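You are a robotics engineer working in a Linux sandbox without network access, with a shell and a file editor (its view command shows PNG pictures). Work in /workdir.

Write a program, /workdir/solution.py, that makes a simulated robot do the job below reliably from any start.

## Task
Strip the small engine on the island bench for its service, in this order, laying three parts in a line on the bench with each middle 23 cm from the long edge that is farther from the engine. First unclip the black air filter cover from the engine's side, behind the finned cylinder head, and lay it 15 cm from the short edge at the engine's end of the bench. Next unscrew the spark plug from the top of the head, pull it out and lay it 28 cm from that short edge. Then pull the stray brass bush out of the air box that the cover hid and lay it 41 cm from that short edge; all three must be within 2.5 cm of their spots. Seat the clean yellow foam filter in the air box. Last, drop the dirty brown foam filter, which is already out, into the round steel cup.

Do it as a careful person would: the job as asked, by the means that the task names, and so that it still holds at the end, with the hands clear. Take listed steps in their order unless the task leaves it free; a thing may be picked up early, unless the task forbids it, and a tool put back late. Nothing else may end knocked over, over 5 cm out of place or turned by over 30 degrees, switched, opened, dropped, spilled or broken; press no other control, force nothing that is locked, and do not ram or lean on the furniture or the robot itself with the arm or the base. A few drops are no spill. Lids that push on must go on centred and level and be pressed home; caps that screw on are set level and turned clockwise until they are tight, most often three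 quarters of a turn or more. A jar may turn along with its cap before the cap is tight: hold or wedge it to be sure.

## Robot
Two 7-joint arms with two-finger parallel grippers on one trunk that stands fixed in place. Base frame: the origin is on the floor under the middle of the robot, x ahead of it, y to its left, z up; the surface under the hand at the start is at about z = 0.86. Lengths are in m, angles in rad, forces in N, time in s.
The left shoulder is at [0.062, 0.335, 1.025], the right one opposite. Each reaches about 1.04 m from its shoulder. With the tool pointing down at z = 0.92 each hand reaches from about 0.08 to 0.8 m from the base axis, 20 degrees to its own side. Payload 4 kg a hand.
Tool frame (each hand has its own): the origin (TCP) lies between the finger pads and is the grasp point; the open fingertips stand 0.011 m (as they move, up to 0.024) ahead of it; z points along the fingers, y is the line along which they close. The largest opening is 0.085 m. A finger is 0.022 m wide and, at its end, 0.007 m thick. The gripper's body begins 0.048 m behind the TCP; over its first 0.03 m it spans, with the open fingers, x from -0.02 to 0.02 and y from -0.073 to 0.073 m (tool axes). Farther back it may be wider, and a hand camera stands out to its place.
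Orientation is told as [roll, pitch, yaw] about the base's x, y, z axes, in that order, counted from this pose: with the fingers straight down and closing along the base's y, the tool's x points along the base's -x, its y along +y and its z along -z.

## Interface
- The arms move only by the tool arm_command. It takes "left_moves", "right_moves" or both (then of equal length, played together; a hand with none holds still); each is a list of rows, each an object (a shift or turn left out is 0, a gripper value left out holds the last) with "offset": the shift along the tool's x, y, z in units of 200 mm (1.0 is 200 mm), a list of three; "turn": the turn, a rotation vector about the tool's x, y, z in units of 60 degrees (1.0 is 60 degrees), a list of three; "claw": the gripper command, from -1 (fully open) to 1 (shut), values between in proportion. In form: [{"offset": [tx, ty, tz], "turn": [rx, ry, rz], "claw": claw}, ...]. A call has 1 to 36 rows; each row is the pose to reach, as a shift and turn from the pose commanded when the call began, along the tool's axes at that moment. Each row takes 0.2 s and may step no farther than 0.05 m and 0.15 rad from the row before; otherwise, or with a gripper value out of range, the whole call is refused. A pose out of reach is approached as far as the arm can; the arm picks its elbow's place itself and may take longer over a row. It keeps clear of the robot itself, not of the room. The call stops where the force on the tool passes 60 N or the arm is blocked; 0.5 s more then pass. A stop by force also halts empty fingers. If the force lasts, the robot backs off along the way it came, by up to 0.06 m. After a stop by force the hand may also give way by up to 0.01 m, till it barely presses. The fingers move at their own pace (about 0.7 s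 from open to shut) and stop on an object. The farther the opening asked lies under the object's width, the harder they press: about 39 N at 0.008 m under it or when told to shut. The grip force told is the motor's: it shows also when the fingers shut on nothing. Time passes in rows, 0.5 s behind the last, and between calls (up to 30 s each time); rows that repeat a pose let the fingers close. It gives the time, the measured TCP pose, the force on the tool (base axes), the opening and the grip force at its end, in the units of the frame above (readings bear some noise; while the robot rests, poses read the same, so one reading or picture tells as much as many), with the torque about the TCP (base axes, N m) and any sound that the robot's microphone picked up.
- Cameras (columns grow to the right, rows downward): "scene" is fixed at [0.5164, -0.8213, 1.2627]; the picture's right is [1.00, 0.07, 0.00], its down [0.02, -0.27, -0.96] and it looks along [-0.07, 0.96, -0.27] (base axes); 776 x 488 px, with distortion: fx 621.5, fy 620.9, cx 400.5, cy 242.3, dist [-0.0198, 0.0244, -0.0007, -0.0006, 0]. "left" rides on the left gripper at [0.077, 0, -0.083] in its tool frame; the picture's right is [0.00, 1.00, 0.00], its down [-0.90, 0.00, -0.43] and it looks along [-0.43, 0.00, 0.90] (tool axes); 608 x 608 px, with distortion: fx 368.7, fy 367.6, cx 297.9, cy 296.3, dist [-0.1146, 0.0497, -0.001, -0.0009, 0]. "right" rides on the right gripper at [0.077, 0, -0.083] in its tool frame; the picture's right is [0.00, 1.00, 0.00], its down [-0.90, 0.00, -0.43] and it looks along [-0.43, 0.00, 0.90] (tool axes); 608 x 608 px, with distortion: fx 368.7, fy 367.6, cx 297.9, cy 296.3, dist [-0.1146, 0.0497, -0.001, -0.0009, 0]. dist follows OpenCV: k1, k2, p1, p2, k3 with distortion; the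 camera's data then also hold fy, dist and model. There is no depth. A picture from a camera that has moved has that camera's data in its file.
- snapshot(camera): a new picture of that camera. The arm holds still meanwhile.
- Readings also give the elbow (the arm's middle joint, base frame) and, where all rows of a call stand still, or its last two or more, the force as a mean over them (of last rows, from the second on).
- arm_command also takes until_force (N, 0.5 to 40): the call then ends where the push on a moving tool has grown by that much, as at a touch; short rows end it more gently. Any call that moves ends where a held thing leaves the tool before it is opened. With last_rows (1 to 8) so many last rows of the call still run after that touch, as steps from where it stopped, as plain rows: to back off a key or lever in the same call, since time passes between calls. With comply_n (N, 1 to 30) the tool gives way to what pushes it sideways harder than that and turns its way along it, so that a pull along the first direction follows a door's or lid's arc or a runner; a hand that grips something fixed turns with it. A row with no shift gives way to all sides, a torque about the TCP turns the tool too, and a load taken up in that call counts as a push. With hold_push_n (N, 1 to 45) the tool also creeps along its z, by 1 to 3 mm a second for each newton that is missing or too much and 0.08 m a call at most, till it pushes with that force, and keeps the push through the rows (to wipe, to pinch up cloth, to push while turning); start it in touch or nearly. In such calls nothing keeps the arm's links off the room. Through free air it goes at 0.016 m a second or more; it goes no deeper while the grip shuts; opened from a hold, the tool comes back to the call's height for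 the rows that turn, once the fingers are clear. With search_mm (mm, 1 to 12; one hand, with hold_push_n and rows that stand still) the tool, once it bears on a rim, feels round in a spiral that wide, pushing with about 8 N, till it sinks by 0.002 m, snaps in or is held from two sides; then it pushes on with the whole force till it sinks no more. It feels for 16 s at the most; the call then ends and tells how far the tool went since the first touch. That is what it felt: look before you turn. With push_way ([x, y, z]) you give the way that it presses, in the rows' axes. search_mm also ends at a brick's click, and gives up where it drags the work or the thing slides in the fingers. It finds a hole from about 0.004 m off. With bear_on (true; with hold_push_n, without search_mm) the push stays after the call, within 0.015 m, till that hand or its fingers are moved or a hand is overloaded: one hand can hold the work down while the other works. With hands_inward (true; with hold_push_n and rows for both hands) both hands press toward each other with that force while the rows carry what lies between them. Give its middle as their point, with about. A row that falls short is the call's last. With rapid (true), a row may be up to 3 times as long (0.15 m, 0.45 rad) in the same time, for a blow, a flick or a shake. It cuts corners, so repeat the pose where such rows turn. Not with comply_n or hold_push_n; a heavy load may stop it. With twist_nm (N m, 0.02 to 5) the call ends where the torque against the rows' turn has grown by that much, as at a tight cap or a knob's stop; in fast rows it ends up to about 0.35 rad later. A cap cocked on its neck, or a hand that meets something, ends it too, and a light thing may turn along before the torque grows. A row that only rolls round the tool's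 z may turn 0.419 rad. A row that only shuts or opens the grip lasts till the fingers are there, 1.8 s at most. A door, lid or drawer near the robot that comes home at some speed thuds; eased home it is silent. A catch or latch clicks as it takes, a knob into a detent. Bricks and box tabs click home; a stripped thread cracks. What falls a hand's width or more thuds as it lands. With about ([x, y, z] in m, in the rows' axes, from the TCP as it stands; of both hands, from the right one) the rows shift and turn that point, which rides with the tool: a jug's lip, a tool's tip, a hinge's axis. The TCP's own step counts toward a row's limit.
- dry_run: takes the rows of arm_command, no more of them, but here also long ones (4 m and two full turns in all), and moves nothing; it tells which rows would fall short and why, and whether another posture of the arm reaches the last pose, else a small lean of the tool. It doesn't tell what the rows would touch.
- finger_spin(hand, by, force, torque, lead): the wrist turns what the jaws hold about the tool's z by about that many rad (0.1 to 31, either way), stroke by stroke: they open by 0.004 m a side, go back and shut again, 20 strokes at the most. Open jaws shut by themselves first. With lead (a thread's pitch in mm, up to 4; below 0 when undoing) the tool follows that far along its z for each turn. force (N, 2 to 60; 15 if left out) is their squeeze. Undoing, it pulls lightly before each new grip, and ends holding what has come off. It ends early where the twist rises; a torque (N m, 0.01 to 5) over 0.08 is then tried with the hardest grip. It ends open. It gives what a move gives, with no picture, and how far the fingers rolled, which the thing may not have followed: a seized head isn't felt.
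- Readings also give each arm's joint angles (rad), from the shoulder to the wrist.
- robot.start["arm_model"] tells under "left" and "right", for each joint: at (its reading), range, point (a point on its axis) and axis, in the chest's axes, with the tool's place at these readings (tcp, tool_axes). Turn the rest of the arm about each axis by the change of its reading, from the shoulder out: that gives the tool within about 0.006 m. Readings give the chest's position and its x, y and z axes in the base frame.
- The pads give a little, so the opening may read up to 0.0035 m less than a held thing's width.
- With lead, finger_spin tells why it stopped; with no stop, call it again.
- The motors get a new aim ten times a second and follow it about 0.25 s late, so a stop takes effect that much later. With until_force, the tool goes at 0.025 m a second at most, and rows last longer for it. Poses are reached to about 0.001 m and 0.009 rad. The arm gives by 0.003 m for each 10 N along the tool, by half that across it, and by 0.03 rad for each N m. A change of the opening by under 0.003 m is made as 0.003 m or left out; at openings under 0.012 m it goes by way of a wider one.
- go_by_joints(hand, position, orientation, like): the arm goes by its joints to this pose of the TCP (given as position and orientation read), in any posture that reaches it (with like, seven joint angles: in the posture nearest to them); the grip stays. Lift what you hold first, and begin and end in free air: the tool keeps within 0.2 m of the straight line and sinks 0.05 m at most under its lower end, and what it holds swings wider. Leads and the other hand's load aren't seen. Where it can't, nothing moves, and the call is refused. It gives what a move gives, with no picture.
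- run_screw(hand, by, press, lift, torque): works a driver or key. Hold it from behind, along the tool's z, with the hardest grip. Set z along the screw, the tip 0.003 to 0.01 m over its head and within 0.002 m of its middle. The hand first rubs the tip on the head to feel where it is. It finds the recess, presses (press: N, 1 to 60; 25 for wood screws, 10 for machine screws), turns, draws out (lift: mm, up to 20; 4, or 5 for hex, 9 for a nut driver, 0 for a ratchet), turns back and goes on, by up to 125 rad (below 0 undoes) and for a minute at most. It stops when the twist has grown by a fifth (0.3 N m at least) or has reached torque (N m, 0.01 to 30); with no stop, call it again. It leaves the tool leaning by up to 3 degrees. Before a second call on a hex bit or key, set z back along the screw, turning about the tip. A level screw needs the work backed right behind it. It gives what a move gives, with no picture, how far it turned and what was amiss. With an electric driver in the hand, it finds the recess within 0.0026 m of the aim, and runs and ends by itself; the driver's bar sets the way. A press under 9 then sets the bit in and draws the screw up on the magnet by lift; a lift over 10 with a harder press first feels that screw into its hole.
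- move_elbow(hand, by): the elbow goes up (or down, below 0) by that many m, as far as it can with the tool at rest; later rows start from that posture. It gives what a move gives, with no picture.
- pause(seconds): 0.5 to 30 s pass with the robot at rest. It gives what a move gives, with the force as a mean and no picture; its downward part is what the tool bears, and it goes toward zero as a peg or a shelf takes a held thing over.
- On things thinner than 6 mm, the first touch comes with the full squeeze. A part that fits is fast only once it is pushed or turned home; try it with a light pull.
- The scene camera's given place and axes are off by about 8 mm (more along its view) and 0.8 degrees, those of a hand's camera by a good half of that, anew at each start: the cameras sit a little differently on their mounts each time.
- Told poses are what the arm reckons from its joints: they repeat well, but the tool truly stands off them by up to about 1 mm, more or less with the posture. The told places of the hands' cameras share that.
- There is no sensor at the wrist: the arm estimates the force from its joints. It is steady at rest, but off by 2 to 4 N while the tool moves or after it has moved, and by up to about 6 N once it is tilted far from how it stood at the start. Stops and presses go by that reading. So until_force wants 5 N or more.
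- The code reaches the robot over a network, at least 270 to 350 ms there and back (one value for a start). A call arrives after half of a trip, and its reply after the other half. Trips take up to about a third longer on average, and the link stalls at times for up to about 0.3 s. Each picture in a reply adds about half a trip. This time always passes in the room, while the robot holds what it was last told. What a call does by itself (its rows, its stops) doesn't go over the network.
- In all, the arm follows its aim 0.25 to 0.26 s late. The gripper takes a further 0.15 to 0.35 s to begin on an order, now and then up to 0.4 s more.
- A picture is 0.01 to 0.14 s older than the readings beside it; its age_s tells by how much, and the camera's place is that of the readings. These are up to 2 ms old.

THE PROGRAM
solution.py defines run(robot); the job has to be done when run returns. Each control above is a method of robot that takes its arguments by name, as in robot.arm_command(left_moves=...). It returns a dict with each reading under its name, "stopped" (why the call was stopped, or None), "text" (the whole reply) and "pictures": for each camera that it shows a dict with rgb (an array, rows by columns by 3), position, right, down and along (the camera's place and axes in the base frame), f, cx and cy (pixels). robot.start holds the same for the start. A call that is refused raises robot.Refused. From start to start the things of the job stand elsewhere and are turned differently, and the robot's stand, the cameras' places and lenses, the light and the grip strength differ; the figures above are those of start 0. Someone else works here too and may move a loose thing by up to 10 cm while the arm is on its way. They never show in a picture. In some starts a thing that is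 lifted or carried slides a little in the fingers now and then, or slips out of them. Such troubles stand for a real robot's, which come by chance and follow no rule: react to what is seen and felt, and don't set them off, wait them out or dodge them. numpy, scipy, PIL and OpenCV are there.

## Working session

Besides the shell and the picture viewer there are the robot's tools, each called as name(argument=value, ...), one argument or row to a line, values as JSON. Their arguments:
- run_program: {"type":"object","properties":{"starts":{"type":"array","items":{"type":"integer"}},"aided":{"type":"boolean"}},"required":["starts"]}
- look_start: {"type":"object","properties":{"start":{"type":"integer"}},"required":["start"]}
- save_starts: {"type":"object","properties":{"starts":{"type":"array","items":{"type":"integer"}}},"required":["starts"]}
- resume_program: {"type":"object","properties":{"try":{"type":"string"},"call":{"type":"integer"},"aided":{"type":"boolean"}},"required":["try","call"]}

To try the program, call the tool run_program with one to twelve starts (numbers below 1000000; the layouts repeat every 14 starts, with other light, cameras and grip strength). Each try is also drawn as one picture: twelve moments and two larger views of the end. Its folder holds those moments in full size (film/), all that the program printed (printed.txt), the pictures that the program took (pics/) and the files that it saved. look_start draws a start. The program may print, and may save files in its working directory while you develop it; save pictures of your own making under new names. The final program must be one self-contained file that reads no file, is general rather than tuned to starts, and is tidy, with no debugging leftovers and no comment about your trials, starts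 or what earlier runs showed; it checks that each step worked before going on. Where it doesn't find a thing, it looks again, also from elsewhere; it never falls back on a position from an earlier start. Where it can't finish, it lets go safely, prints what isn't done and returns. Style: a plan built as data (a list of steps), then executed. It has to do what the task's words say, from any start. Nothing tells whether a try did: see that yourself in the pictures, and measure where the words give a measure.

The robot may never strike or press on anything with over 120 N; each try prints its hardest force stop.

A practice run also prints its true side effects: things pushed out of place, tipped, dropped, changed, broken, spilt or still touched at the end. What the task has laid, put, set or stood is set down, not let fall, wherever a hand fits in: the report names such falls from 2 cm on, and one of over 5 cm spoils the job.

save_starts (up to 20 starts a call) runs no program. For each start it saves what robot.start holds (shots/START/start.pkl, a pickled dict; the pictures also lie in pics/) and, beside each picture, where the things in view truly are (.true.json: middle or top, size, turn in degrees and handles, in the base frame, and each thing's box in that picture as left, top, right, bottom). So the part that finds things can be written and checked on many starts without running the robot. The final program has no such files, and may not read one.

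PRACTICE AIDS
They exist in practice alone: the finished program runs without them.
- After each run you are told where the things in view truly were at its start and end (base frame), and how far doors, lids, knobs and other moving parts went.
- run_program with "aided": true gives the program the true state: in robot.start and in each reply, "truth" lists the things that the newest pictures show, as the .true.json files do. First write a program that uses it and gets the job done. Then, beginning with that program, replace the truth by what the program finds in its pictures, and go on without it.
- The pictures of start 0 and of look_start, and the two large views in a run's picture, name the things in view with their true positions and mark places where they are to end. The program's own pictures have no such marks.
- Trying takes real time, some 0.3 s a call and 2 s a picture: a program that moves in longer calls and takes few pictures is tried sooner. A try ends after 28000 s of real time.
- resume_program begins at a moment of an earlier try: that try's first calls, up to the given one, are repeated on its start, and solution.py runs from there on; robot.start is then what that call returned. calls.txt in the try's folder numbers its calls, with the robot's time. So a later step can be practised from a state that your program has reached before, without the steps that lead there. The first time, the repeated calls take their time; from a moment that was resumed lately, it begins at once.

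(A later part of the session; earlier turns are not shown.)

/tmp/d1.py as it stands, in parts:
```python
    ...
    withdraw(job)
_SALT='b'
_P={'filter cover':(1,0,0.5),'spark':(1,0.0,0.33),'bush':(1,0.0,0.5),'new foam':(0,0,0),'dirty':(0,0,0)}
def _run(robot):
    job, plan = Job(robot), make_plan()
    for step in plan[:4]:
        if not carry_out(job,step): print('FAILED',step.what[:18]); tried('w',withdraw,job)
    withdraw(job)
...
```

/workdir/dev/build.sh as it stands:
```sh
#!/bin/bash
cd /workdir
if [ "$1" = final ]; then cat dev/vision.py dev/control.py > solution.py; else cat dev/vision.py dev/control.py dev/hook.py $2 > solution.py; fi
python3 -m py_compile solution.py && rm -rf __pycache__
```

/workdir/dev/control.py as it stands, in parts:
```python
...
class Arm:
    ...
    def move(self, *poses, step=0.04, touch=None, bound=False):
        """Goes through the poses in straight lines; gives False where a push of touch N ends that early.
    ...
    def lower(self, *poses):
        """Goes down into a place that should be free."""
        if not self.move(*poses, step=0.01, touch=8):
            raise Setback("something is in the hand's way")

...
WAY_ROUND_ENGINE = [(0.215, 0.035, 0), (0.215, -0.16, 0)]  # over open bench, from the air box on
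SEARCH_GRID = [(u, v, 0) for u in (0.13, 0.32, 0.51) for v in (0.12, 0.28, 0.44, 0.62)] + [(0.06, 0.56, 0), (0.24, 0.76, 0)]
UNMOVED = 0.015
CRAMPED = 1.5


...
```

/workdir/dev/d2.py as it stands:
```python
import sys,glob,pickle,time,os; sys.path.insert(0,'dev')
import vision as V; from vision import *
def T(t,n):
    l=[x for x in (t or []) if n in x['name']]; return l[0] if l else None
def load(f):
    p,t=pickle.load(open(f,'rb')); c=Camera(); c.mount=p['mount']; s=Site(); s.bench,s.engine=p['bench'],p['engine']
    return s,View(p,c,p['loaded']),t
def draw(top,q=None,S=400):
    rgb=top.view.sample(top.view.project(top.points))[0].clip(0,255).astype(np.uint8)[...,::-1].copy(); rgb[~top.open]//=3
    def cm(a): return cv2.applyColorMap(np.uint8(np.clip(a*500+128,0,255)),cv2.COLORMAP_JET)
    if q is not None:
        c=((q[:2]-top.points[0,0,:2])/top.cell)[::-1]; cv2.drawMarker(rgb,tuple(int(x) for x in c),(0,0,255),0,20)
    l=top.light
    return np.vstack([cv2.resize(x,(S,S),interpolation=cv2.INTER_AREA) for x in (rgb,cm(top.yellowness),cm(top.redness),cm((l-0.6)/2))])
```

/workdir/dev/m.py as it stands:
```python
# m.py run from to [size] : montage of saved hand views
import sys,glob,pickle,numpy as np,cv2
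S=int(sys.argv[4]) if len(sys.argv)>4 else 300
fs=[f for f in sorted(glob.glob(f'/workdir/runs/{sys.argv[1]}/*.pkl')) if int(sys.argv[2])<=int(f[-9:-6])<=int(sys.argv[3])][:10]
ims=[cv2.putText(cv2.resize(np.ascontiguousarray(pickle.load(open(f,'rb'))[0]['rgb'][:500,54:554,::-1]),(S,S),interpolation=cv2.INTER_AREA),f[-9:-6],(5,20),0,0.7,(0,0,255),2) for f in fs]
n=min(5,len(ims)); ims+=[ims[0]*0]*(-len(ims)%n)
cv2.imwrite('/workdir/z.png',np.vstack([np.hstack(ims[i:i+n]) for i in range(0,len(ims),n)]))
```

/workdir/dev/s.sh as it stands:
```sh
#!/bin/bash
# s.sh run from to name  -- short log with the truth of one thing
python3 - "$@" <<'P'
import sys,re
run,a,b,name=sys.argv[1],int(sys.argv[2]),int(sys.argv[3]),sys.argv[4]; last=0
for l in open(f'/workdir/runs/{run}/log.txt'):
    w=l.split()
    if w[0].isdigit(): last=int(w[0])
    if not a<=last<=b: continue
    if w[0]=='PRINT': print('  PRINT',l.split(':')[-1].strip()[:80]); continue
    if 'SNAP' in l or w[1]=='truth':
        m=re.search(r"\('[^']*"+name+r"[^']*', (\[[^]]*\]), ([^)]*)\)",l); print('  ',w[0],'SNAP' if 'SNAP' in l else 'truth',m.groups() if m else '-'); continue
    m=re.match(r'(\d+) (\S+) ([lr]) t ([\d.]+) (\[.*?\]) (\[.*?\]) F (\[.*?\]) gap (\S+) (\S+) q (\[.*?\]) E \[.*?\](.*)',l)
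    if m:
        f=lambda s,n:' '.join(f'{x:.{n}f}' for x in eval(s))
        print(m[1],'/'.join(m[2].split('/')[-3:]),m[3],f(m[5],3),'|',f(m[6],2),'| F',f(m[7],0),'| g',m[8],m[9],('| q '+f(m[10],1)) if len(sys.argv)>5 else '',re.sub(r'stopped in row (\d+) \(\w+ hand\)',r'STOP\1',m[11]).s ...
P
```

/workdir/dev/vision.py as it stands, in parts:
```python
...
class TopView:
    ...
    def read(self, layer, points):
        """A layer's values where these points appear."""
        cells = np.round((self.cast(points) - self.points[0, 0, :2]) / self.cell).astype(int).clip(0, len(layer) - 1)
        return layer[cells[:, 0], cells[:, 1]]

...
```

run_program(
  starts=[100,101,102,103,104,105],
  aided=true,
)

```text
start 100: the program ran to its end; ended at 319 s after 154 calls; force stops 0; side effects: air cover was dropped, not set down; spare bush20 was dropped, not set down; old plug was dropped, not set down; picture: runs/041_start100/film.png
truly, at the start (base frame, m): air filter cover middle [0.63, 0.355, 1.036], turned 0.0 degrees; island bench top top [1.1, 0.12, 0.86], turned 0.0 degrees; sooty spark plug middle [0.52, 0.32, 1.067], turned 0.0 degrees; new foam air filter middle [0.42, 0.1, 0.872]; engine air box top [0.63, 0.355, 0.989], turned 0.0 degrees; dirty foam air filter middle [0.82, -0.15, 0.872]; steel parts cup middle [0.44, -0.175, 0.885], turned 78.0 degrees; front left head bolt middle [0.476, 0.276, 1.051], turned to 150.0 degrees (shut 0.0, open 240.0); back left head bolt middle [0.476, 0.364, 1.051], turned to 240.0 degrees (shut 0.0, open 240.0); front right head bolt middle [0.564, 0.276, 1.051], turned to 150.0 degrees (shut 0.0, open 240.0); engine flywheel middle [0.428, 0.32, 0.937], turned to 0.0 degrees (shut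 0.0, open 360.0); back right head bolt middle [0.564, 0.364, 1.051], turned to 240.0 degrees (shut 0.0, open 240.0); nut bin middle [0.34, 0.22, 0.88], turned 180.0 degrees; hex nut middle [0.34, 0.222, 0.868], turned -160.0 degrees; hex nut middle [0.34, 0.255, 0.868], turned 180.0 degrees; hex nut middle [0.34, 0.189, 0.868], turned -140.0 degrees
truly, at the end (base frame, m): air filter cover middle [0.454, -0.048, 0.876], turned -160.0 degrees; sooty spark plug middle [0.581, -0.048, 0.87], turned 170.0 degrees; bronze bush middle [0.712, -0.047, 0.866], turned 141.0 degrees; new foam air filter middle [0.42, 0.1, 0.872]; engine air box top [0.63, 0.355, 0.989], turned 0.0 degrees; dirty foam air filter middle [0.82, -0.15, 0.872]; steel parts cup middle [0.44, -0.175, 0.885], turned 78.0 degrees; back left head bolt middle [0.476, 0.364, 1.051], turned to 240.0 degrees (shut 0.0, open 240.0); front left head bolt middle [0.476, 0.276, 1.051], turned to 150.0 degrees (shut 0.0, open 240.0); back right head bolt middle [0.564, 0.364, 1.051], turned to 240.0 degrees (shut 0.0, open 240.0); engine flywheel middle [0.428, 0.32, 0.937], turned to 0.0 degrees (shut 0.0, open 360.0); front right head bolt middle [0.564, 0.276, 1.051], turned to 150.0 degrees (shut 0.0, open 240.0); oil filler cap middle [0.608, 0.265, 0.991], turned 0.0 degrees; hex nut middle [0.34, 0.255, 0.868], turned 180.0 degrees; nut bin middle [0.34, 0.22, 0.88], turned 180.0 degrees
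truly, parts that move: front left head bolt turns from 0 (shut) to 240 (open) degrees: 150 at the start, 150 to 150 on the way, 150 at the end; back left head bolt turns from 0 (shut) to 240 (open) degrees: 240 at the start, 240 to 240 on the way, 240 at the end; front right head bolt turns from 0 (shut) to 240 (open) degrees: 150 at the start, 150 to 150 on the way, 150 at the end; engine flywheel turns from 0 (shut) to 360 (open) degrees: 0 at the start, 0 to 0 on the way, 0 at the end; back right head bolt turns from 0 (shut) to 240 (open) degrees: 240 at the start, 240 to 240 on the way, 240 at the end; front left wheel nut turns from 0 (shut) to 240 (open) degrees: 150 at the start, 150 to 150 on the way, 150 at the end; back left wheel nut turns from 0 (shut) to 240 (open) degrees: 240 at the start, 240 to 240 on the way, 240 at the end; front right wheel nut turns from 0 (shut) to 240 (open) degrees: 240 at the start, 240 to 240 on the way, 240 at the end
DROP filter cover 3/30 to [([0.202, 0.159, 0.876], 0)]
DROP spark 5/20 to [([0.036, -0.142, 0.871], 86)]
something is in the hand's way
DROP bush 6/25 to [([0.235, -0.008, 0.866], 0)]

start 101: the program ran to its end; ended at 437 s after 214 calls; force stops 0; side effects: air cover was dropped, not set down; old plug was dropped, not set down; picture: runs/041_start101/film.png
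truly, at the start (base frame, m): air filter cover middle [0.53, 0.305, 1.036], turned 0.0 degrees; island bench top top [1.0, 0.07, 0.86], turned 0.0 degrees; sooty spark plug middle [0.42, 0.27, 1.067], turned 0.0 degrees; new foam air filter middle [0.32, 0.05, 0.872]; engine air box top [0.53, 0.305, 0.989], turned 0.0 degrees; dirty foam air filter middle [0.72, -0.2, 0.872]; steel parts cup middle [0.378, -0.23, 0.885], turned -115.0 degrees; front left head bolt middle [0.376, 0.226, 1.051], turned to 150.0 degrees (shut 0.0, open 240.0); front right head bolt middle [0.464, 0.226, 1.051], turned to 150.0 degrees (shut 0.0, open 240.0); back left head bolt middle [0.376, 0.314, 1.051], turned to 240.0 degrees (shut 0.0, open 240.0); back right head bolt middle [0.464, 0.314, 1.051], turned to 240.0 degrees (shut 0.0, open 240.0); oil filler cap middle [0.508, 0.215, 0.991], turned 0.0 degrees; engine flywheel middle [0.328, 0.27, 0.937], turned to 0.0 degrees (shut 0.0, open 360.0); nut bin middle [0.24, 0.17, 0.88], turned 180.0 degrees; hex nut middle [0.24, 0.172, 0.868], turned -160.0 degrees; hex nut middle [0.24, 0.139, 0.868], turned -140.0 degrees
truly, at the end (base frame, m): air filter cover middle [0.349, -0.1, 0.876], turned 0.0 degrees; sooty spark plug middle [0.689, 0.121, 0.87], turned 28.0 degrees; bronze bush middle [0.611, -0.1, 0.866], turned 145.0 degrees; new foam air filter middle [0.32, 0.05, 0.872]; engine air box top [0.53, 0.305, 0.989], turned 0.0 degrees; dirty foam air filter middle [0.72, -0.2, 0.872]; steel parts cup middle [0.378, -0.23, 0.885], turned -115.0 degrees; back left head bolt middle [0.376, 0.314, 1.051], turned to 240.0 degrees (shut 0.0, open 240.0); back right head bolt middle [0.464, 0.314, 1.051], turned to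 240.0 degrees (shut 0.0, open 240.0); front left head bolt middle [0.376, 0.226, 1.051], turned to 150.0 degrees (shut 0.0, open 240.0); front right head bolt middle [0.464, 0.226, 1.051], turned to 150.0 degrees (shut 0.0, open 240.0); engine flywheel middle [0.328, 0.27, 0.937], turned to 0.0 degrees (shut 0.0, open 360.0); oil filler cap middle [0.508, 0.215, 0.991], turned 0.0 degrees; hex nut middle [0.24, 0.205, 0.868], turned 180.0 degrees
truly, parts that move: front left head bolt turns from 0 (shut) to 240 (open) degrees: 150 at the start, 150 to 150 on the way, 150 at the end; front right head bolt turns from 0 (shut) to 240 (open) degrees: 150 at the start, 150 to 150 on the way, 150 at the end; back left head bolt turns from 0 (shut) to 240 (open) degrees: 240 at the start, 240 to 240 on the way, 240 at the end; back right head bolt turns from 0 (shut) to 240 (open) degrees: 240 at the start, 240 to 240 on the way, 240 at the end; engine flywheel turns from 0 (shut) to 360 (open) degrees: 0 at the start, 0 to 0 on the way, 0 at the end; front left wheel nut turns from 0 (shut) to 240 (open) degrees: 150 at the start, 150 to 150 on the way, 150 at the end; back left wheel nut turns from 0 (shut) to 240 (open) degrees: 240 at the start, 240 to 240 on the way, 240 at the end; front right wheel nut turns from 0 (shut) to 240 (open) degrees: 240 at the start, 240 to 240 on the way, 240 at the end
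DROP filter cover 4/30 to [([0.209, 0.035, 0.876], 0)]
DROP spark 1/20 to [([0.269, -0.149, 0.87], 90)]
something is in the hand's way
something is in the hand's way
something is in the hand's way
something is in the hand's way
something is in the hand's way
FAILED unscrew the spark 
DROP bush 0/25 to [([0.108, 0.036, 0.995], 0)]

start 102: the program ran to its end; ended at 428 s after 227 calls; force stops 0; side effects: none; picture: runs/041_start102/film.png
truly, at the start (base frame, m): air filter cover middle [0.53, 0.355, 1.036], turned 0.0 degrees; island bench top top [1.0, 0.12, 0.86], turned 0.0 degrees; sooty spark plug middle [0.42, 0.32, 1.067], turned 0.0 degrees; new foam air filter middle [0.32, 0.1, 0.872]; engine air box top [0.53, 0.355, 0.989], turned 0.0 degrees; dirty foam air filter middle [0.72, -0.15, 0.872]; steel parts cup middle [0.437, -0.22, 0.885], turned 146.0 degrees; front left head bolt middle [0.376, 0.276, 1.051], turned to 150.0 degrees (shut 0.0, open 240.0); front right head bolt middle [0.464, 0.276, 1.051], turned to 150.0 degrees (shut 0.0, open 240.0); back left head bolt middle [0.376, 0.364, 1.051], turned to 240.0 degrees (shut 0.0, open 240.0); back right head bolt middle [0.464, 0.364, 1.051], turned to 240.0 degrees (shut 0.0, open 240.0); oil filler cap middle [0.508, 0.265, 0.991], turned 0.0 degrees; engine flywheel middle [0.328, 0.32, 0.937], turned to 0.0 degrees (shut 0.0, open 360.0); nut bin middle [0.24, 0.22, 0.88], turned 180.0 degrees; hex nut middle [0.24, 0.189, 0.868], turned -140.0 degrees; hex nut middle [0.24, 0.222, 0.868], turned -160.0 degrees
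truly, at the end (base frame, m): air filter cover middle [0.348, -0.049, 0.876], turned -1.0 degrees; sooty spark plug middle [0.482, -0.046, 0.87], turned 133.0 degrees; bronze bush middle [0.61, -0.048, 0.866], turned 143.0 degrees; new foam air filter middle [0.32, 0.1, 0.872]; engine air box top [0.53, 0.355, 0.989], turned 0.0 degrees; dirty foam air filter middle [0.72, -0.15, 0.872]; steel parts cup middle [0.437, -0.22, 0.885], turned 146.0 degrees; back left head bolt middle [0.376, 0.364, 1.051], turned to 240.0 degrees (shut 0.0, open 240.0); back right head bolt middle [0.464, 0.364, 1.051], turned to 240.0 degrees (shut 0.0, open 240.0); front left head bolt middle [0.376, 0.276, 1.051], turned to 150.0 degrees (shut 0.0, open 240.0); front right head bolt middle [0.464, 0.276, 1.051], turned to 150.0 degrees (shut 0.0, open 240.0); engine flywheel middle [0.328, 0.32, 0.937], turned to 0.0 degrees (shut 0.0, open 360.0); oil filler cap middle [0.508, 0.265, 0.991], turned 0.0 degrees; nut bin middle [0.24, 0.22, 0.88], turned 180.0 degrees
truly, parts that move: front left head bolt turns from 0 (shut) to 240 (open) degrees: 150 at the start, 150 to 150 on the way, 150 at the end; front right head bolt turns from 0 (shut) to 240 (open) degrees: 150 at the start, 150 to 150 on the way, 150 at the end; back left head bolt turns from 0 (shut) to 240 (open) degrees: 240 at the start, 240 to 240 on the way, 240 at the end; back right head bolt turns from 0 (shut) to 240 (open) degrees: 240 at the start, 240 to 240 on the way, 240 at the end; engine flywheel turns from 0 (shut) to 360 (open) degrees: 0 at the start, 0 to 0 on the way, 0 at the end; front left wheel nut turns from 0 (shut) to 240 (open) degrees: 150 at the start, 150 to 150 on the way, 150 at the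 end; back left wheel nut turns from 0 (shut) to 240 (open) degrees: 240 at the start, 240 to 240 on the way, 240 at the end; front right wheel nut turns from 0 (shut) to 240 (open) degrees: 240 at the start, 240 to 240 on the way, 240 at the end
DROP filter cover 2/30 to [([0.138, 0.038, 1.036], 0)]
not right yet
DROP spark 2/20 to [([0.202, -0.215, 0.87], 90)]
DROP bush 0/25 to [([0.116, 0.052, 0.995], 0)]

start 103: the program ran to its end; ended at 339 s after 173 calls; force stops 0; side effects: old plug was dropped, not set down; spare bush20 was dropped, not set down; air cover was dropped, not set down; picture: runs/041_start103/film.png
truly, at the start (base frame, m): air filter cover middle [0.63, 0.355, 1.036], turned 0.0 degrees; island bench top top [1.1, 0.12, 0.86], turned 0.0 degrees; sooty spark plug middle [0.52, 0.32, 1.067], turned 0.0 degrees; new foam air filter middle [0.42, 0.1, 0.872]; engine air box top [0.63, 0.355, 0.989], turned 0.0 degrees; dirty foam air filter middle [0.82, -0.15, 0.872]; steel parts cup middle [0.447, -0.206, 0.885], turned -162.0 degrees; back left head bolt middle [0.476, 0.364, 1.051], turned to 240.0 degrees (shut 0.0, open 240.0); back right head bolt middle [0.564, 0.364, 1.051], turned to 240.0 degrees (shut 0.0, open 240.0); front left head bolt middle [0.476, 0.276, 1.051], turned to 150.0 degrees (shut 0.0, open 240.0)
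truly, at the end (base frame, m): air filter cover middle [0.452, -0.048, 0.876], turned -22.0 degrees; sooty spark plug middle [0.583, -0.048, 0.87], turned -124.0 degrees; bronze bush middle [0.71, -0.047, 0.866], turned 160.0 degrees; new foam air filter middle [0.42, 0.1, 0.872]; engine air box top [0.63, 0.355, 0.989], turned 0.0 degrees; dirty foam air filter middle [0.82, -0.15, 0.872]; steel parts cup middle [0.447, -0.206, 0.885], turned -162.0 degrees; back left head bolt middle [0.476, 0.364, 1.051], turned to 240.0 degrees (shut 0.0, open 240.0); front left head bolt middle [0.476, 0.276, 1.051], turned to 150.0 degrees (shut 0.0, open 240.0); back right head bolt middle [0.564, 0.364, 1.051], turned to 240.0 degrees (shut 0.0, open 240.0); engine flywheel middle [0.428, 0.32, 0.937], turned to 0.0 degrees (shut 0.0, open 360.0); front right head bolt middle [0.564, 0.276, 1.051], turned to 150.0 degrees (shut 0.0, open 240.0); oil filler cap middle [0.608, 0.265, 0.991], turned 0.0 degrees; hex nut middle [0.34, 0.255, 0.868], turned -180.0 degrees; nut bin middle [0.34, 0.22, 0.88], turned -180.0 degrees; hex nut middle [0.34, 0.222, 0.868], turned -160.0 degrees
truly, parts that move: back left head bolt turns from 0 (shut) to 240 (open) degrees: 240 at the start, 240 to 240 on the way, 240 at the end; back right head bolt turns from 0 (shut) to 240 (open) degrees: 240 at the start, 240 to 240 on the way, 240 at the end; front left head bolt turns from 0 (shut) to 240 (open) degrees: 150 at the start, 150 to 150 on the way, 150 at the end; engine flywheel turns from 0 (shut) to 360 (open) degrees: 0 at the start, 0 to 0 on the way, 0 at the end; front right head bolt turns from 0 (shut) to 240 (open) degrees: 150 at the start, 150 to 150 on the way, 150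 at the end; front left wheel nut turns from 0 (shut) to 240 (open) degrees: 150 at the start, 150 to 150 on the way, 150 at the end; back left wheel nut turns from 0 (shut) to 240 (open) degrees: 240 at the start, 240 to 240 on the way, 240 at the end; front right wheel nut turns from 0 (shut) to 240 (open) degrees: 240 at the start, 240 to 240 on the way, 240 at the end
DROP filter cover 13/30 to [([0.198, -0.18, 0.882], 0)]
DROP spark 6/20 to [([-0.029, -0.151, 0.87], 90)]
DROP bush 10/25 to [([0.235, -0.154, 0.866], 0)]
the fingers missed the brass bush

start 104: the program ran to its end; ended at 757 s after 385 calls; force stops 0; side effects: none; picture: runs/041_start104/film.png
truly, at the start (base frame, m): air filter cover middle [0.53, 0.305, 1.036], turned 0.0 degrees; island bench top top [1.0, 0.07, 0.86], turned 0.0 degrees; sooty spark plug middle [0.42, 0.27, 1.067], turned 0.0 degrees; new foam air filter middle [0.32, 0.05, 0.872]; engine air box top [0.53, 0.305, 0.989], turned 0.0 degrees; dirty foam air filter middle [0.72, -0.2, 0.872]; steel parts cup middle [0.571, -0.218, 0.885], turned 96.0 degrees; back left head bolt middle [0.376, 0.314, 1.051], turned to 240.0 degrees (shut 0.0, open 240.0); front left head bolt middle [0.376, 0.226, 1.051], turned to 150.0 degrees (shut 0.0, open 240.0); front right head bolt middle [0.464, 0.226, 1.051], turned to 150.0 degrees (shut 0.0, open 240.0); back right head bolt middle [0.464, 0.314, 1.051], turned to 240.0 degrees (shut 0.0, open 240.0); oil filler cap middle [0.508, 0.215, 0.991], turned 0.0 degrees
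truly, at the end (base frame, m): air filter cover middle [0.351, -0.1, 0.876], turned 5.0 degrees; sooty spark plug middle [0.484, 0.269, 1.052], turned -32.0 degrees; bronze bush middle [0.61, -0.099, 0.866], turned -132.0 degrees; new foam air filter middle [0.32, 0.05, 0.872]; engine air box top [0.53, 0.305, 0.989], turned 0.0 degrees; dirty foam air filter middle [0.72, -0.2, 0.872]; steel parts cup middle [0.571, -0.218, 0.885], turned 96.0 degrees; back left head bolt middle [0.376, 0.314, 1.051], turned to 240.0 degrees (shut 0.0, open 240.0); back right head bolt middle [0.464, 0.314, 1.051], turned to 240.0 degrees (shut 0.0, open 240.0); front left head bolt middle [0.376, 0.226, 1.051], turned to 150.0 degrees (shut 0.0, open 240.0); front right head bolt middle [0.464, 0.226, 1.051], turned to 150.0 degrees (shut 0.0, open 240.0); engine flywheel middle [0.328, 0.27, 0.937], turned to 0.0 degrees (shut 0.0, open 360.0); oil filler cap middle [0.508, 0.215, 0.991], turned 0.0 degrees; hex nut middle [0.24, 0.205, 0.868], turned -180.0 degrees
truly, parts that move: back left head bolt turns from 0 (shut) to 240 (open) degrees: 240 at the start, 240 to 240 on the way, 240 at the end; front left head bolt turns from 0 (shut) to 240 (open) degrees: 150 at the start, 150 to 150 on the way, 150 at the end; front right head bolt turns from 0 (shut) to 240 (open) degrees: 150 at the start, 150 to 150 on the way, 150 at the end; back right head bolt turns from 0 (shut) to 240 (open) degrees: 240 at the start, 240 to 240 on the way, 240 at the end; engine flywheel turns from 0 (shut) to 360 (open) degrees: 0 at the start, 0 to 0 on the way, 0 at the end; front left wheel nut turns from 0 (shut) to 240 (open) degrees: 150 at the start, 150 to 150 on the way, 150 at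 the end; back left wheel nut turns from 0 (shut) to 240 (open) degrees: 240 at the start, 240 to 240 on the way, 240 at the end; front right wheel nut turns from 0 (shut) to 240 (open) degrees: 240 at the start, 240 to 240 on the way, 240 at the end
DROP filter cover 11/30 to [([0.214, -0.154, 0.883], 7)]
something is in the hand's way
something is in the hand's way
something is in the hand's way
DROP spark 4/20 to [([0.064, -0.001, 1.052], 156)]
the fingers missed the spark plug
the fingers missed the spark plug
the fingers missed the spark plug
the fingers missed the spark plug
the fingers missed the spark plug
FAILED unscrew the spark 
DROP bush 0/25 to [([0.127, 0.015, 0.995], 180)]

start 105: the program ran to its end; ended at 312 s after 150 calls; force stops 0; side effects: air cover was dropped, not set down; old plug was dropped, not set down; spare bush20 was dropped, not set down; picture: runs/041_start105/film.png
truly, at the start (base frame, m): air filter cover middle [0.53, 0.355, 1.036], turned 0.0 degrees; island bench top top [1.0, 0.12, 0.86], turned 0.0 degrees; sooty spark plug middle [0.42, 0.32, 1.067], turned 0.0 degrees; new foam air filter middle [0.32, 0.1, 0.872]; engine air box top [0.53, 0.355, 0.989], turned 0.0 degrees; dirty foam air filter middle [0.72, -0.15, 0.872]; steel parts cup middle [0.537, -0.198, 0.885], turned -5.0 degrees; front left head bolt middle [0.376, 0.276, 1.051], turned to 150.0 degrees (shut 0.0, open 240.0); front right head bolt middle [0.464, 0.276, 1.051], turned to 150.0 degrees (shut 0.0, open 240.0); back left head bolt middle [0.376, 0.364, 1.051], turned to 240.0 degrees (shut 0.0, open 240.0); back right head bolt middle [0.464, 0.364, 1.051], turned to 240.0 degrees (shut 0.0, open 240.0); oil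 filler cap middle [0.508, 0.265, 0.991], turned 0.0 degrees; engine flywheel middle [0.328, 0.32, 0.937], turned to 0.0 degrees (shut 0.0, open 360.0); nut bin middle [0.24, 0.22, 0.88], turned -180.0 degrees; hex nut middle [0.24, 0.189, 0.868], turned -140.0 degrees; hex nut middle [0.24, 0.222, 0.868], turned -160.0 degrees
truly, at the end (base frame, m): air filter cover middle [0.349, -0.048, 0.876], turned -1.0 degrees; sooty spark plug middle [0.483, -0.047, 0.87], turned 106.0 degrees; bronze bush middle [0.61, -0.049, 0.866], turned -162.0 degrees; new foam air filter middle [0.32, 0.1, 0.872]; engine air box top [0.53, 0.355, 0.989], turned 0.0 degrees; dirty foam air filter middle [0.72, -0.15, 0.872]; steel parts cup middle [0.537, -0.198, 0.885], turned -5.0 degrees; back left head bolt middle [0.376, 0.364, 1.051], turned to 240.0 degrees (shut 0.0, open 240.0); back right head bolt middle [0.464, 0.364, 1.051], turned to 240.0 degrees (shut 0.0, open 240.0); front left head bolt middle [0.376, 0.276, 1.051], turned to 150.0 degrees (shut 0.0, open 240.0); front right head bolt middle [0.464, 0.276, 1.051], turned to 150.0 degrees (shut 0.0, open 240.0); engine flywheel middle [0.328, 0.32, 0.937], turned to 0.0 degrees (shut 0.0, open 360.0); oil filler cap middle [0.508, 0.265, 0.991], turned 0.0 degrees; hex nut middle [0.24, 0.255, 0.868], turned -180.0 degrees; nut bin middle [0.24, 0.22, 0.88], turned -180.0 degrees
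truly, parts that move: front left head bolt turns from 0 (shut) to 240 (open) degrees: 150 at the start, 150 to 150 on the way, 150 at the end; front right head bolt turns from 0 (shut) to 240 (open) degrees: 150 at the start, 150 to 150 on the way, 150 at the end; back left head bolt turns from 0 (shut) to 240 (open) degrees: 240 at the start, 240 to 240 on the way, 240 at the end; back right head bolt turns from 0 (shut) to 240 (open) degrees: 240 at the start, 240 to 240 on the way, 240 at the end; engine flywheel turns from 0 (shut) to 360 (open) degrees: 0 at the start, 0 to 0 on the way, 0 at the end; front left wheel nut turns from 0 (shut) to 240 (open) degrees: 150 at the start, 150 to 150 on the way, 150 at the end; back left wheel nut turns from 0 (shut) to 240 (open) degrees: 240 at the start, 240 to 240 on the way, 240 at the end; front right wheel nut turns from 0 (shut) to 240 (open) degrees: 240 at the start, 240 to 240 on the way, 240 at the end
DROP filter cover 4/30 to [([0.221, 0.032, 0.876], 0)]
DROP spark 1/20 to [([0.077, -0.149, 0.87], 90)]
DROP bush 6/25 to [([0.228, -0.018, 0.866], 0)]
```

```bash
cd /workdir && grep -c LEANCUT runs/041*/log.txt; grep -h LEANCUT runs/041*/log.txt | head -8; awk '/^[0-9]/{n=$1} /^PRINT/{print n, $0}' runs/041_start101/log.txt | cut -c1-80; awk '/^[0-9]/{n=$1} /^PRINT/{print n, $0}' runs/041_start104/log.txt | cut -c1-80; ls runs/041_start101/*.pkl | xargs -n1 basename | tr '\n' ' '
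```

```text
runs/041_start100/log.txt:0
runs/041_start101/log.txt:0
runs/041_start102/log.txt:0
runs/041_start103/log.txt:0
runs/041_start104/log.txt:0
runs/041_start105/log.txt:0
28 PRINT DROP filter cover 4/30 to [([0.209, 0.035, 0.876], 0)]
31 PRINT the air filter cover slipped out of the fingers
88 PRINT DROP spark 1/20 to [([0.269, -0.149, 0.87], 90)]
91 PRINT the spark plug slipped out of the fingers
117 PRINT something is in the hand's way
125 PRINT something is in the hand's way
133 PRINT something is in the hand's way
141 PRINT something is in the hand's way
149 PRINT something is in the hand's way
149 PRINT FAILED unscrew the spark 
162 PRINT DROP bush 0/25 to [([0.108, 0.036, 0.995], 0)]
165 PRINT the brass bush slipped out of the fingers
28 PRINT DROP filter cover 11/30 to [([0.214, -0.154, 0.883], 7)]
31 PRINT the air filter cover slipped out of the fingers
39 PRINT something is in the hand's way
47 PRINT something is in the hand's way
55 PRINT something is in the hand's way
112 PRINT DROP spark 4/20 to [([0.064, -0.001, 1.052], 156)]
115 PRINT the spark plug slipped out of the fingers
151 PRINT the fingers missed the spark plug
187 PRINT the fingers missed the spark plug
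225 PRINT the fingers missed the spark plug
261 PRINT the fingers missed the spark plug
297 PRINT the fingers missed the spark plug
297 PRINT FAILED unscrew the spark 
309 PRINT DROP bush 0/25 to [([0.127, 0.015, 0.995], 180)]
312 PRINT the brass bush slipped out of the fingers
001_r.pkl 006_r.pkl 008_r.pkl 012_l.pkl 014_l.pkl 016_l.pkl 019_l.pkl 021_l.pkl 035_l.pkl 037_l.pkl 050_l.pkl 095_l.pkl 097_l.pkl 099_l.pkl 101_l.pkl 103_l.pkl 105_l.pkl 107_l.pkl 109_l.pkl 111_l.pkl 113_l.pkl 115_l.pkl 121_l.pkl 123_l.pkl 129_l.pkl 131_l.pkl 137_l.pkl 139_l.pkl 145_l.pkl 147_l.pkl 155_l.pkl 168_l.pkl 170_l.pkl 172_l.pkl 174_l.pkl 176_l.pkl 178_l.pkl 180_l.pkl 182_l.pkl 184_l.pkl 186_l.pkl 188_l.pkl 190_l.pkl 192_l.pkl 194_l.pkl 196_l.pkl 198_l.pkl 213_l.pkl 
```

```bash
cd /workdir && python3 dev/m.py 041_start101 113 115 400; cp z.png z1.png;  python3 dev/m.py 041_start104 33 37 400; cp z.png z2.png; python3 dev/m.py 041_start104 116 120 400; python3 -c "
import cv2,numpy as np
cv2.imwrite('z.png',np.hstack([cv2.imread(f) for f in ('z1.png','z2.png','z.png')]))"; dev/s.sh 041_start101 112 118 sooty | cut -c1-150;  dev/s.sh 041_start104 33 40 "air filt" | cut -c1-150
```

```text
112 _drop_travel/travel/move l 0.620 0.142 1.130 | 0.01 0.24 2.81 | F -0 -0 0 | g 0.0852 0.2  
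   113 SNAP ('[0.689, 0.121, 0.87]', '90')
114 _drop_travel/travel/move l 0.691 0.120 0.965 | -0.01 0.00 2.10 | F 1 -0 -2 | g 0.0852 0.1  
   115 SNAP ('[0.689, 0.121, 0.87]', '90')
116 fetch/take/grip l 0.692 0.121 0.966 | -0.01 0.00 2.10 | F 0 -0 -1 | g 0.0377 0.0  
117 take/lower/move l 0.699 0.108 0.893 | -0.02 0.03 2.10 | F 0 -0 -1 | g 0.0377 0.3  STOP9: the force on the tool changed by as much as was asked
  PRINT PRINT something is in the hand's way
118 back_off/move l 0.697 0.108 1.033 | -0.12 0.14 2.09 | F 1 -1 -1 | g 0.0377 0.1  
33 _drop_travel/travel/move l 0.543 0.126 1.131 | -0.00 0.16 2.73 | F 1 -2 0 | g 0.0 31.4  
34 look_at/look/grip l 0.543 0.126 1.131 | -0.00 0.15 2.74 | F 1 -2 0 | g 0.0852 0.1  
   35 SNAP ('[0.636, 0.117, 0.883]', '7')
36 _drop_travel/travel/move l 0.638 0.116 0.980 | -0.00 0.00 -3.05 | F 2 -2 0 | g 0.0852 0.0  
   37 SNAP ('[0.636, 0.117, 0.883]', '7')
38 fetch/take/grip l 0.638 0.116 0.979 | -0.00 0.00 -3.05 | F 2 -2 0 | g 0.0396 0.1  
39 take/lower/move l 0.638 0.115 0.904 | 0.00 0.00 -3.06 | F 2 -2 2 | g 0.0396 0.1  STOP9: the force on the tool changed by as much as was asked
  PRINT PRINT something is in the hand's way
40 back_off/move l 0.639 0.115 1.131 | 0.08 0.16 -3.06 | F 1 -1 0 | g 0.0396 0.1  
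```

View /workdir/z.png

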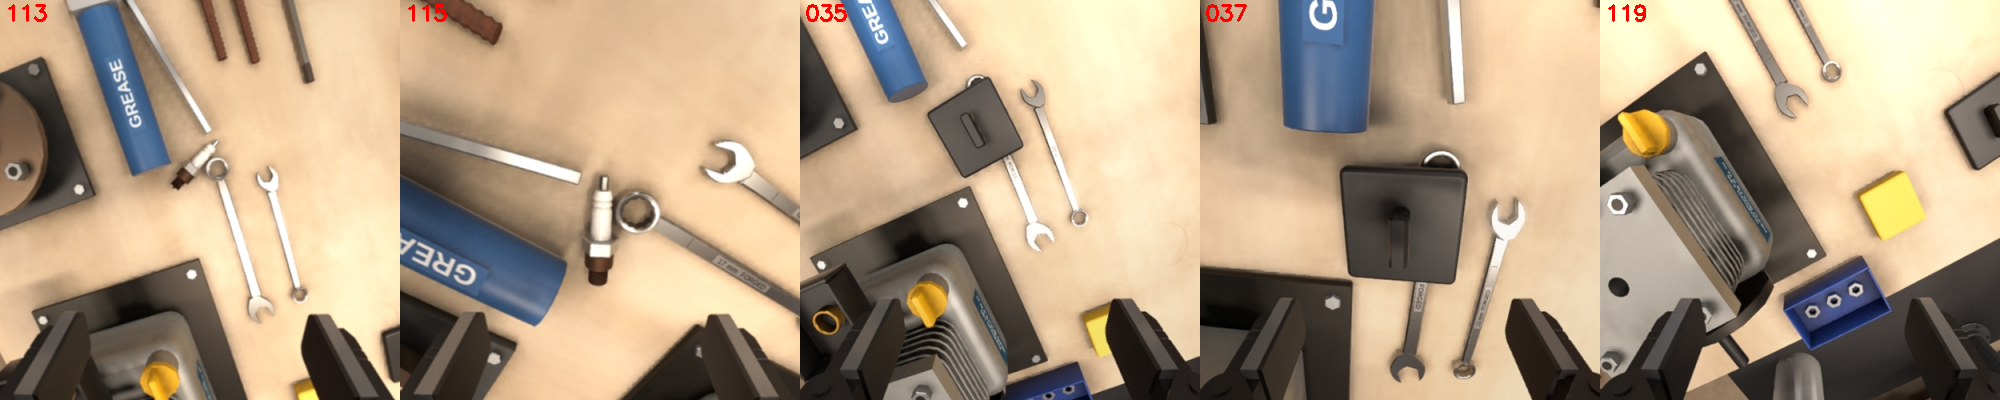

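```bash
cd /workdir && python3 - <<'P'
s=open('dev/control.py').read()
s=s.replace('''        """Goes down into a place that should be free."""
        if not self.move(*poses, step=0.01, touch=8):
''','''        """Goes down into a place that should be free; a touch just short of it will do."""
        if not self.move(*poses, step=0.01, touch=8) and self.aim[2] > poses[-1][2] + 0.008:
''')
s=s.replace('''SEARCH_GRID = [(u, v, 0) for u in (0.13, 0.32, 0.51) for v in (0.12, 0.28, 0.44, 0.62)] + [(0.06, 0.56, 0), (0.24, 0.76, 0)]
UNMOVED = 0.015
CRAMPED = 1.5
''','''SEARCH_GRID = [*product((0.13, 0.32, 0.51), (0.12, 0.28, 0.44, 0.62), [0]), (0.06, 0.56, 0), (0.24, 0.76, 0)]
UNMOVED = 0.015
CRAMPED = 1.5  # the crowding beyond which a thing is slid clear before it is gripped
''')
open('dev/control.py','w').write(s)
s=open('/tmp/d1.py').read()
s=s.replace("_SALT='b'","_SALT='c'").replace("{'filter cover':(1,0,0.5),'spark':(1,0.0,0.33),'bush':(1,0.0,0.5),'new foam':(0,0,0),'dirty':(0,0,0)}","{'filter cover':(1,0.05,0.7),'spark':(1,0.0,0.6),'bush':(1,0.1,0.7),'new foam':(1,0.1,0.95),'dirty':(0.5,0,0.9)}").replace("plan[:4]","plan")
open('/tmp/d2.py','w').write(s)
P
awk 'length>120{print FILENAME": "FNR}' dev/vision.py dev/control.py; dev/build.sh dev /tmp/d2.py; grep -n "_P=" solution.py
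```

```text
1303:_P={'filter cover':(1,0.05,0.7),'spark':(1,0.0,0.6),'bush':(1,0.1,0.7),'new foam':(1,0.1,0.95),'dirty':(0.5,0,0.9)}
```

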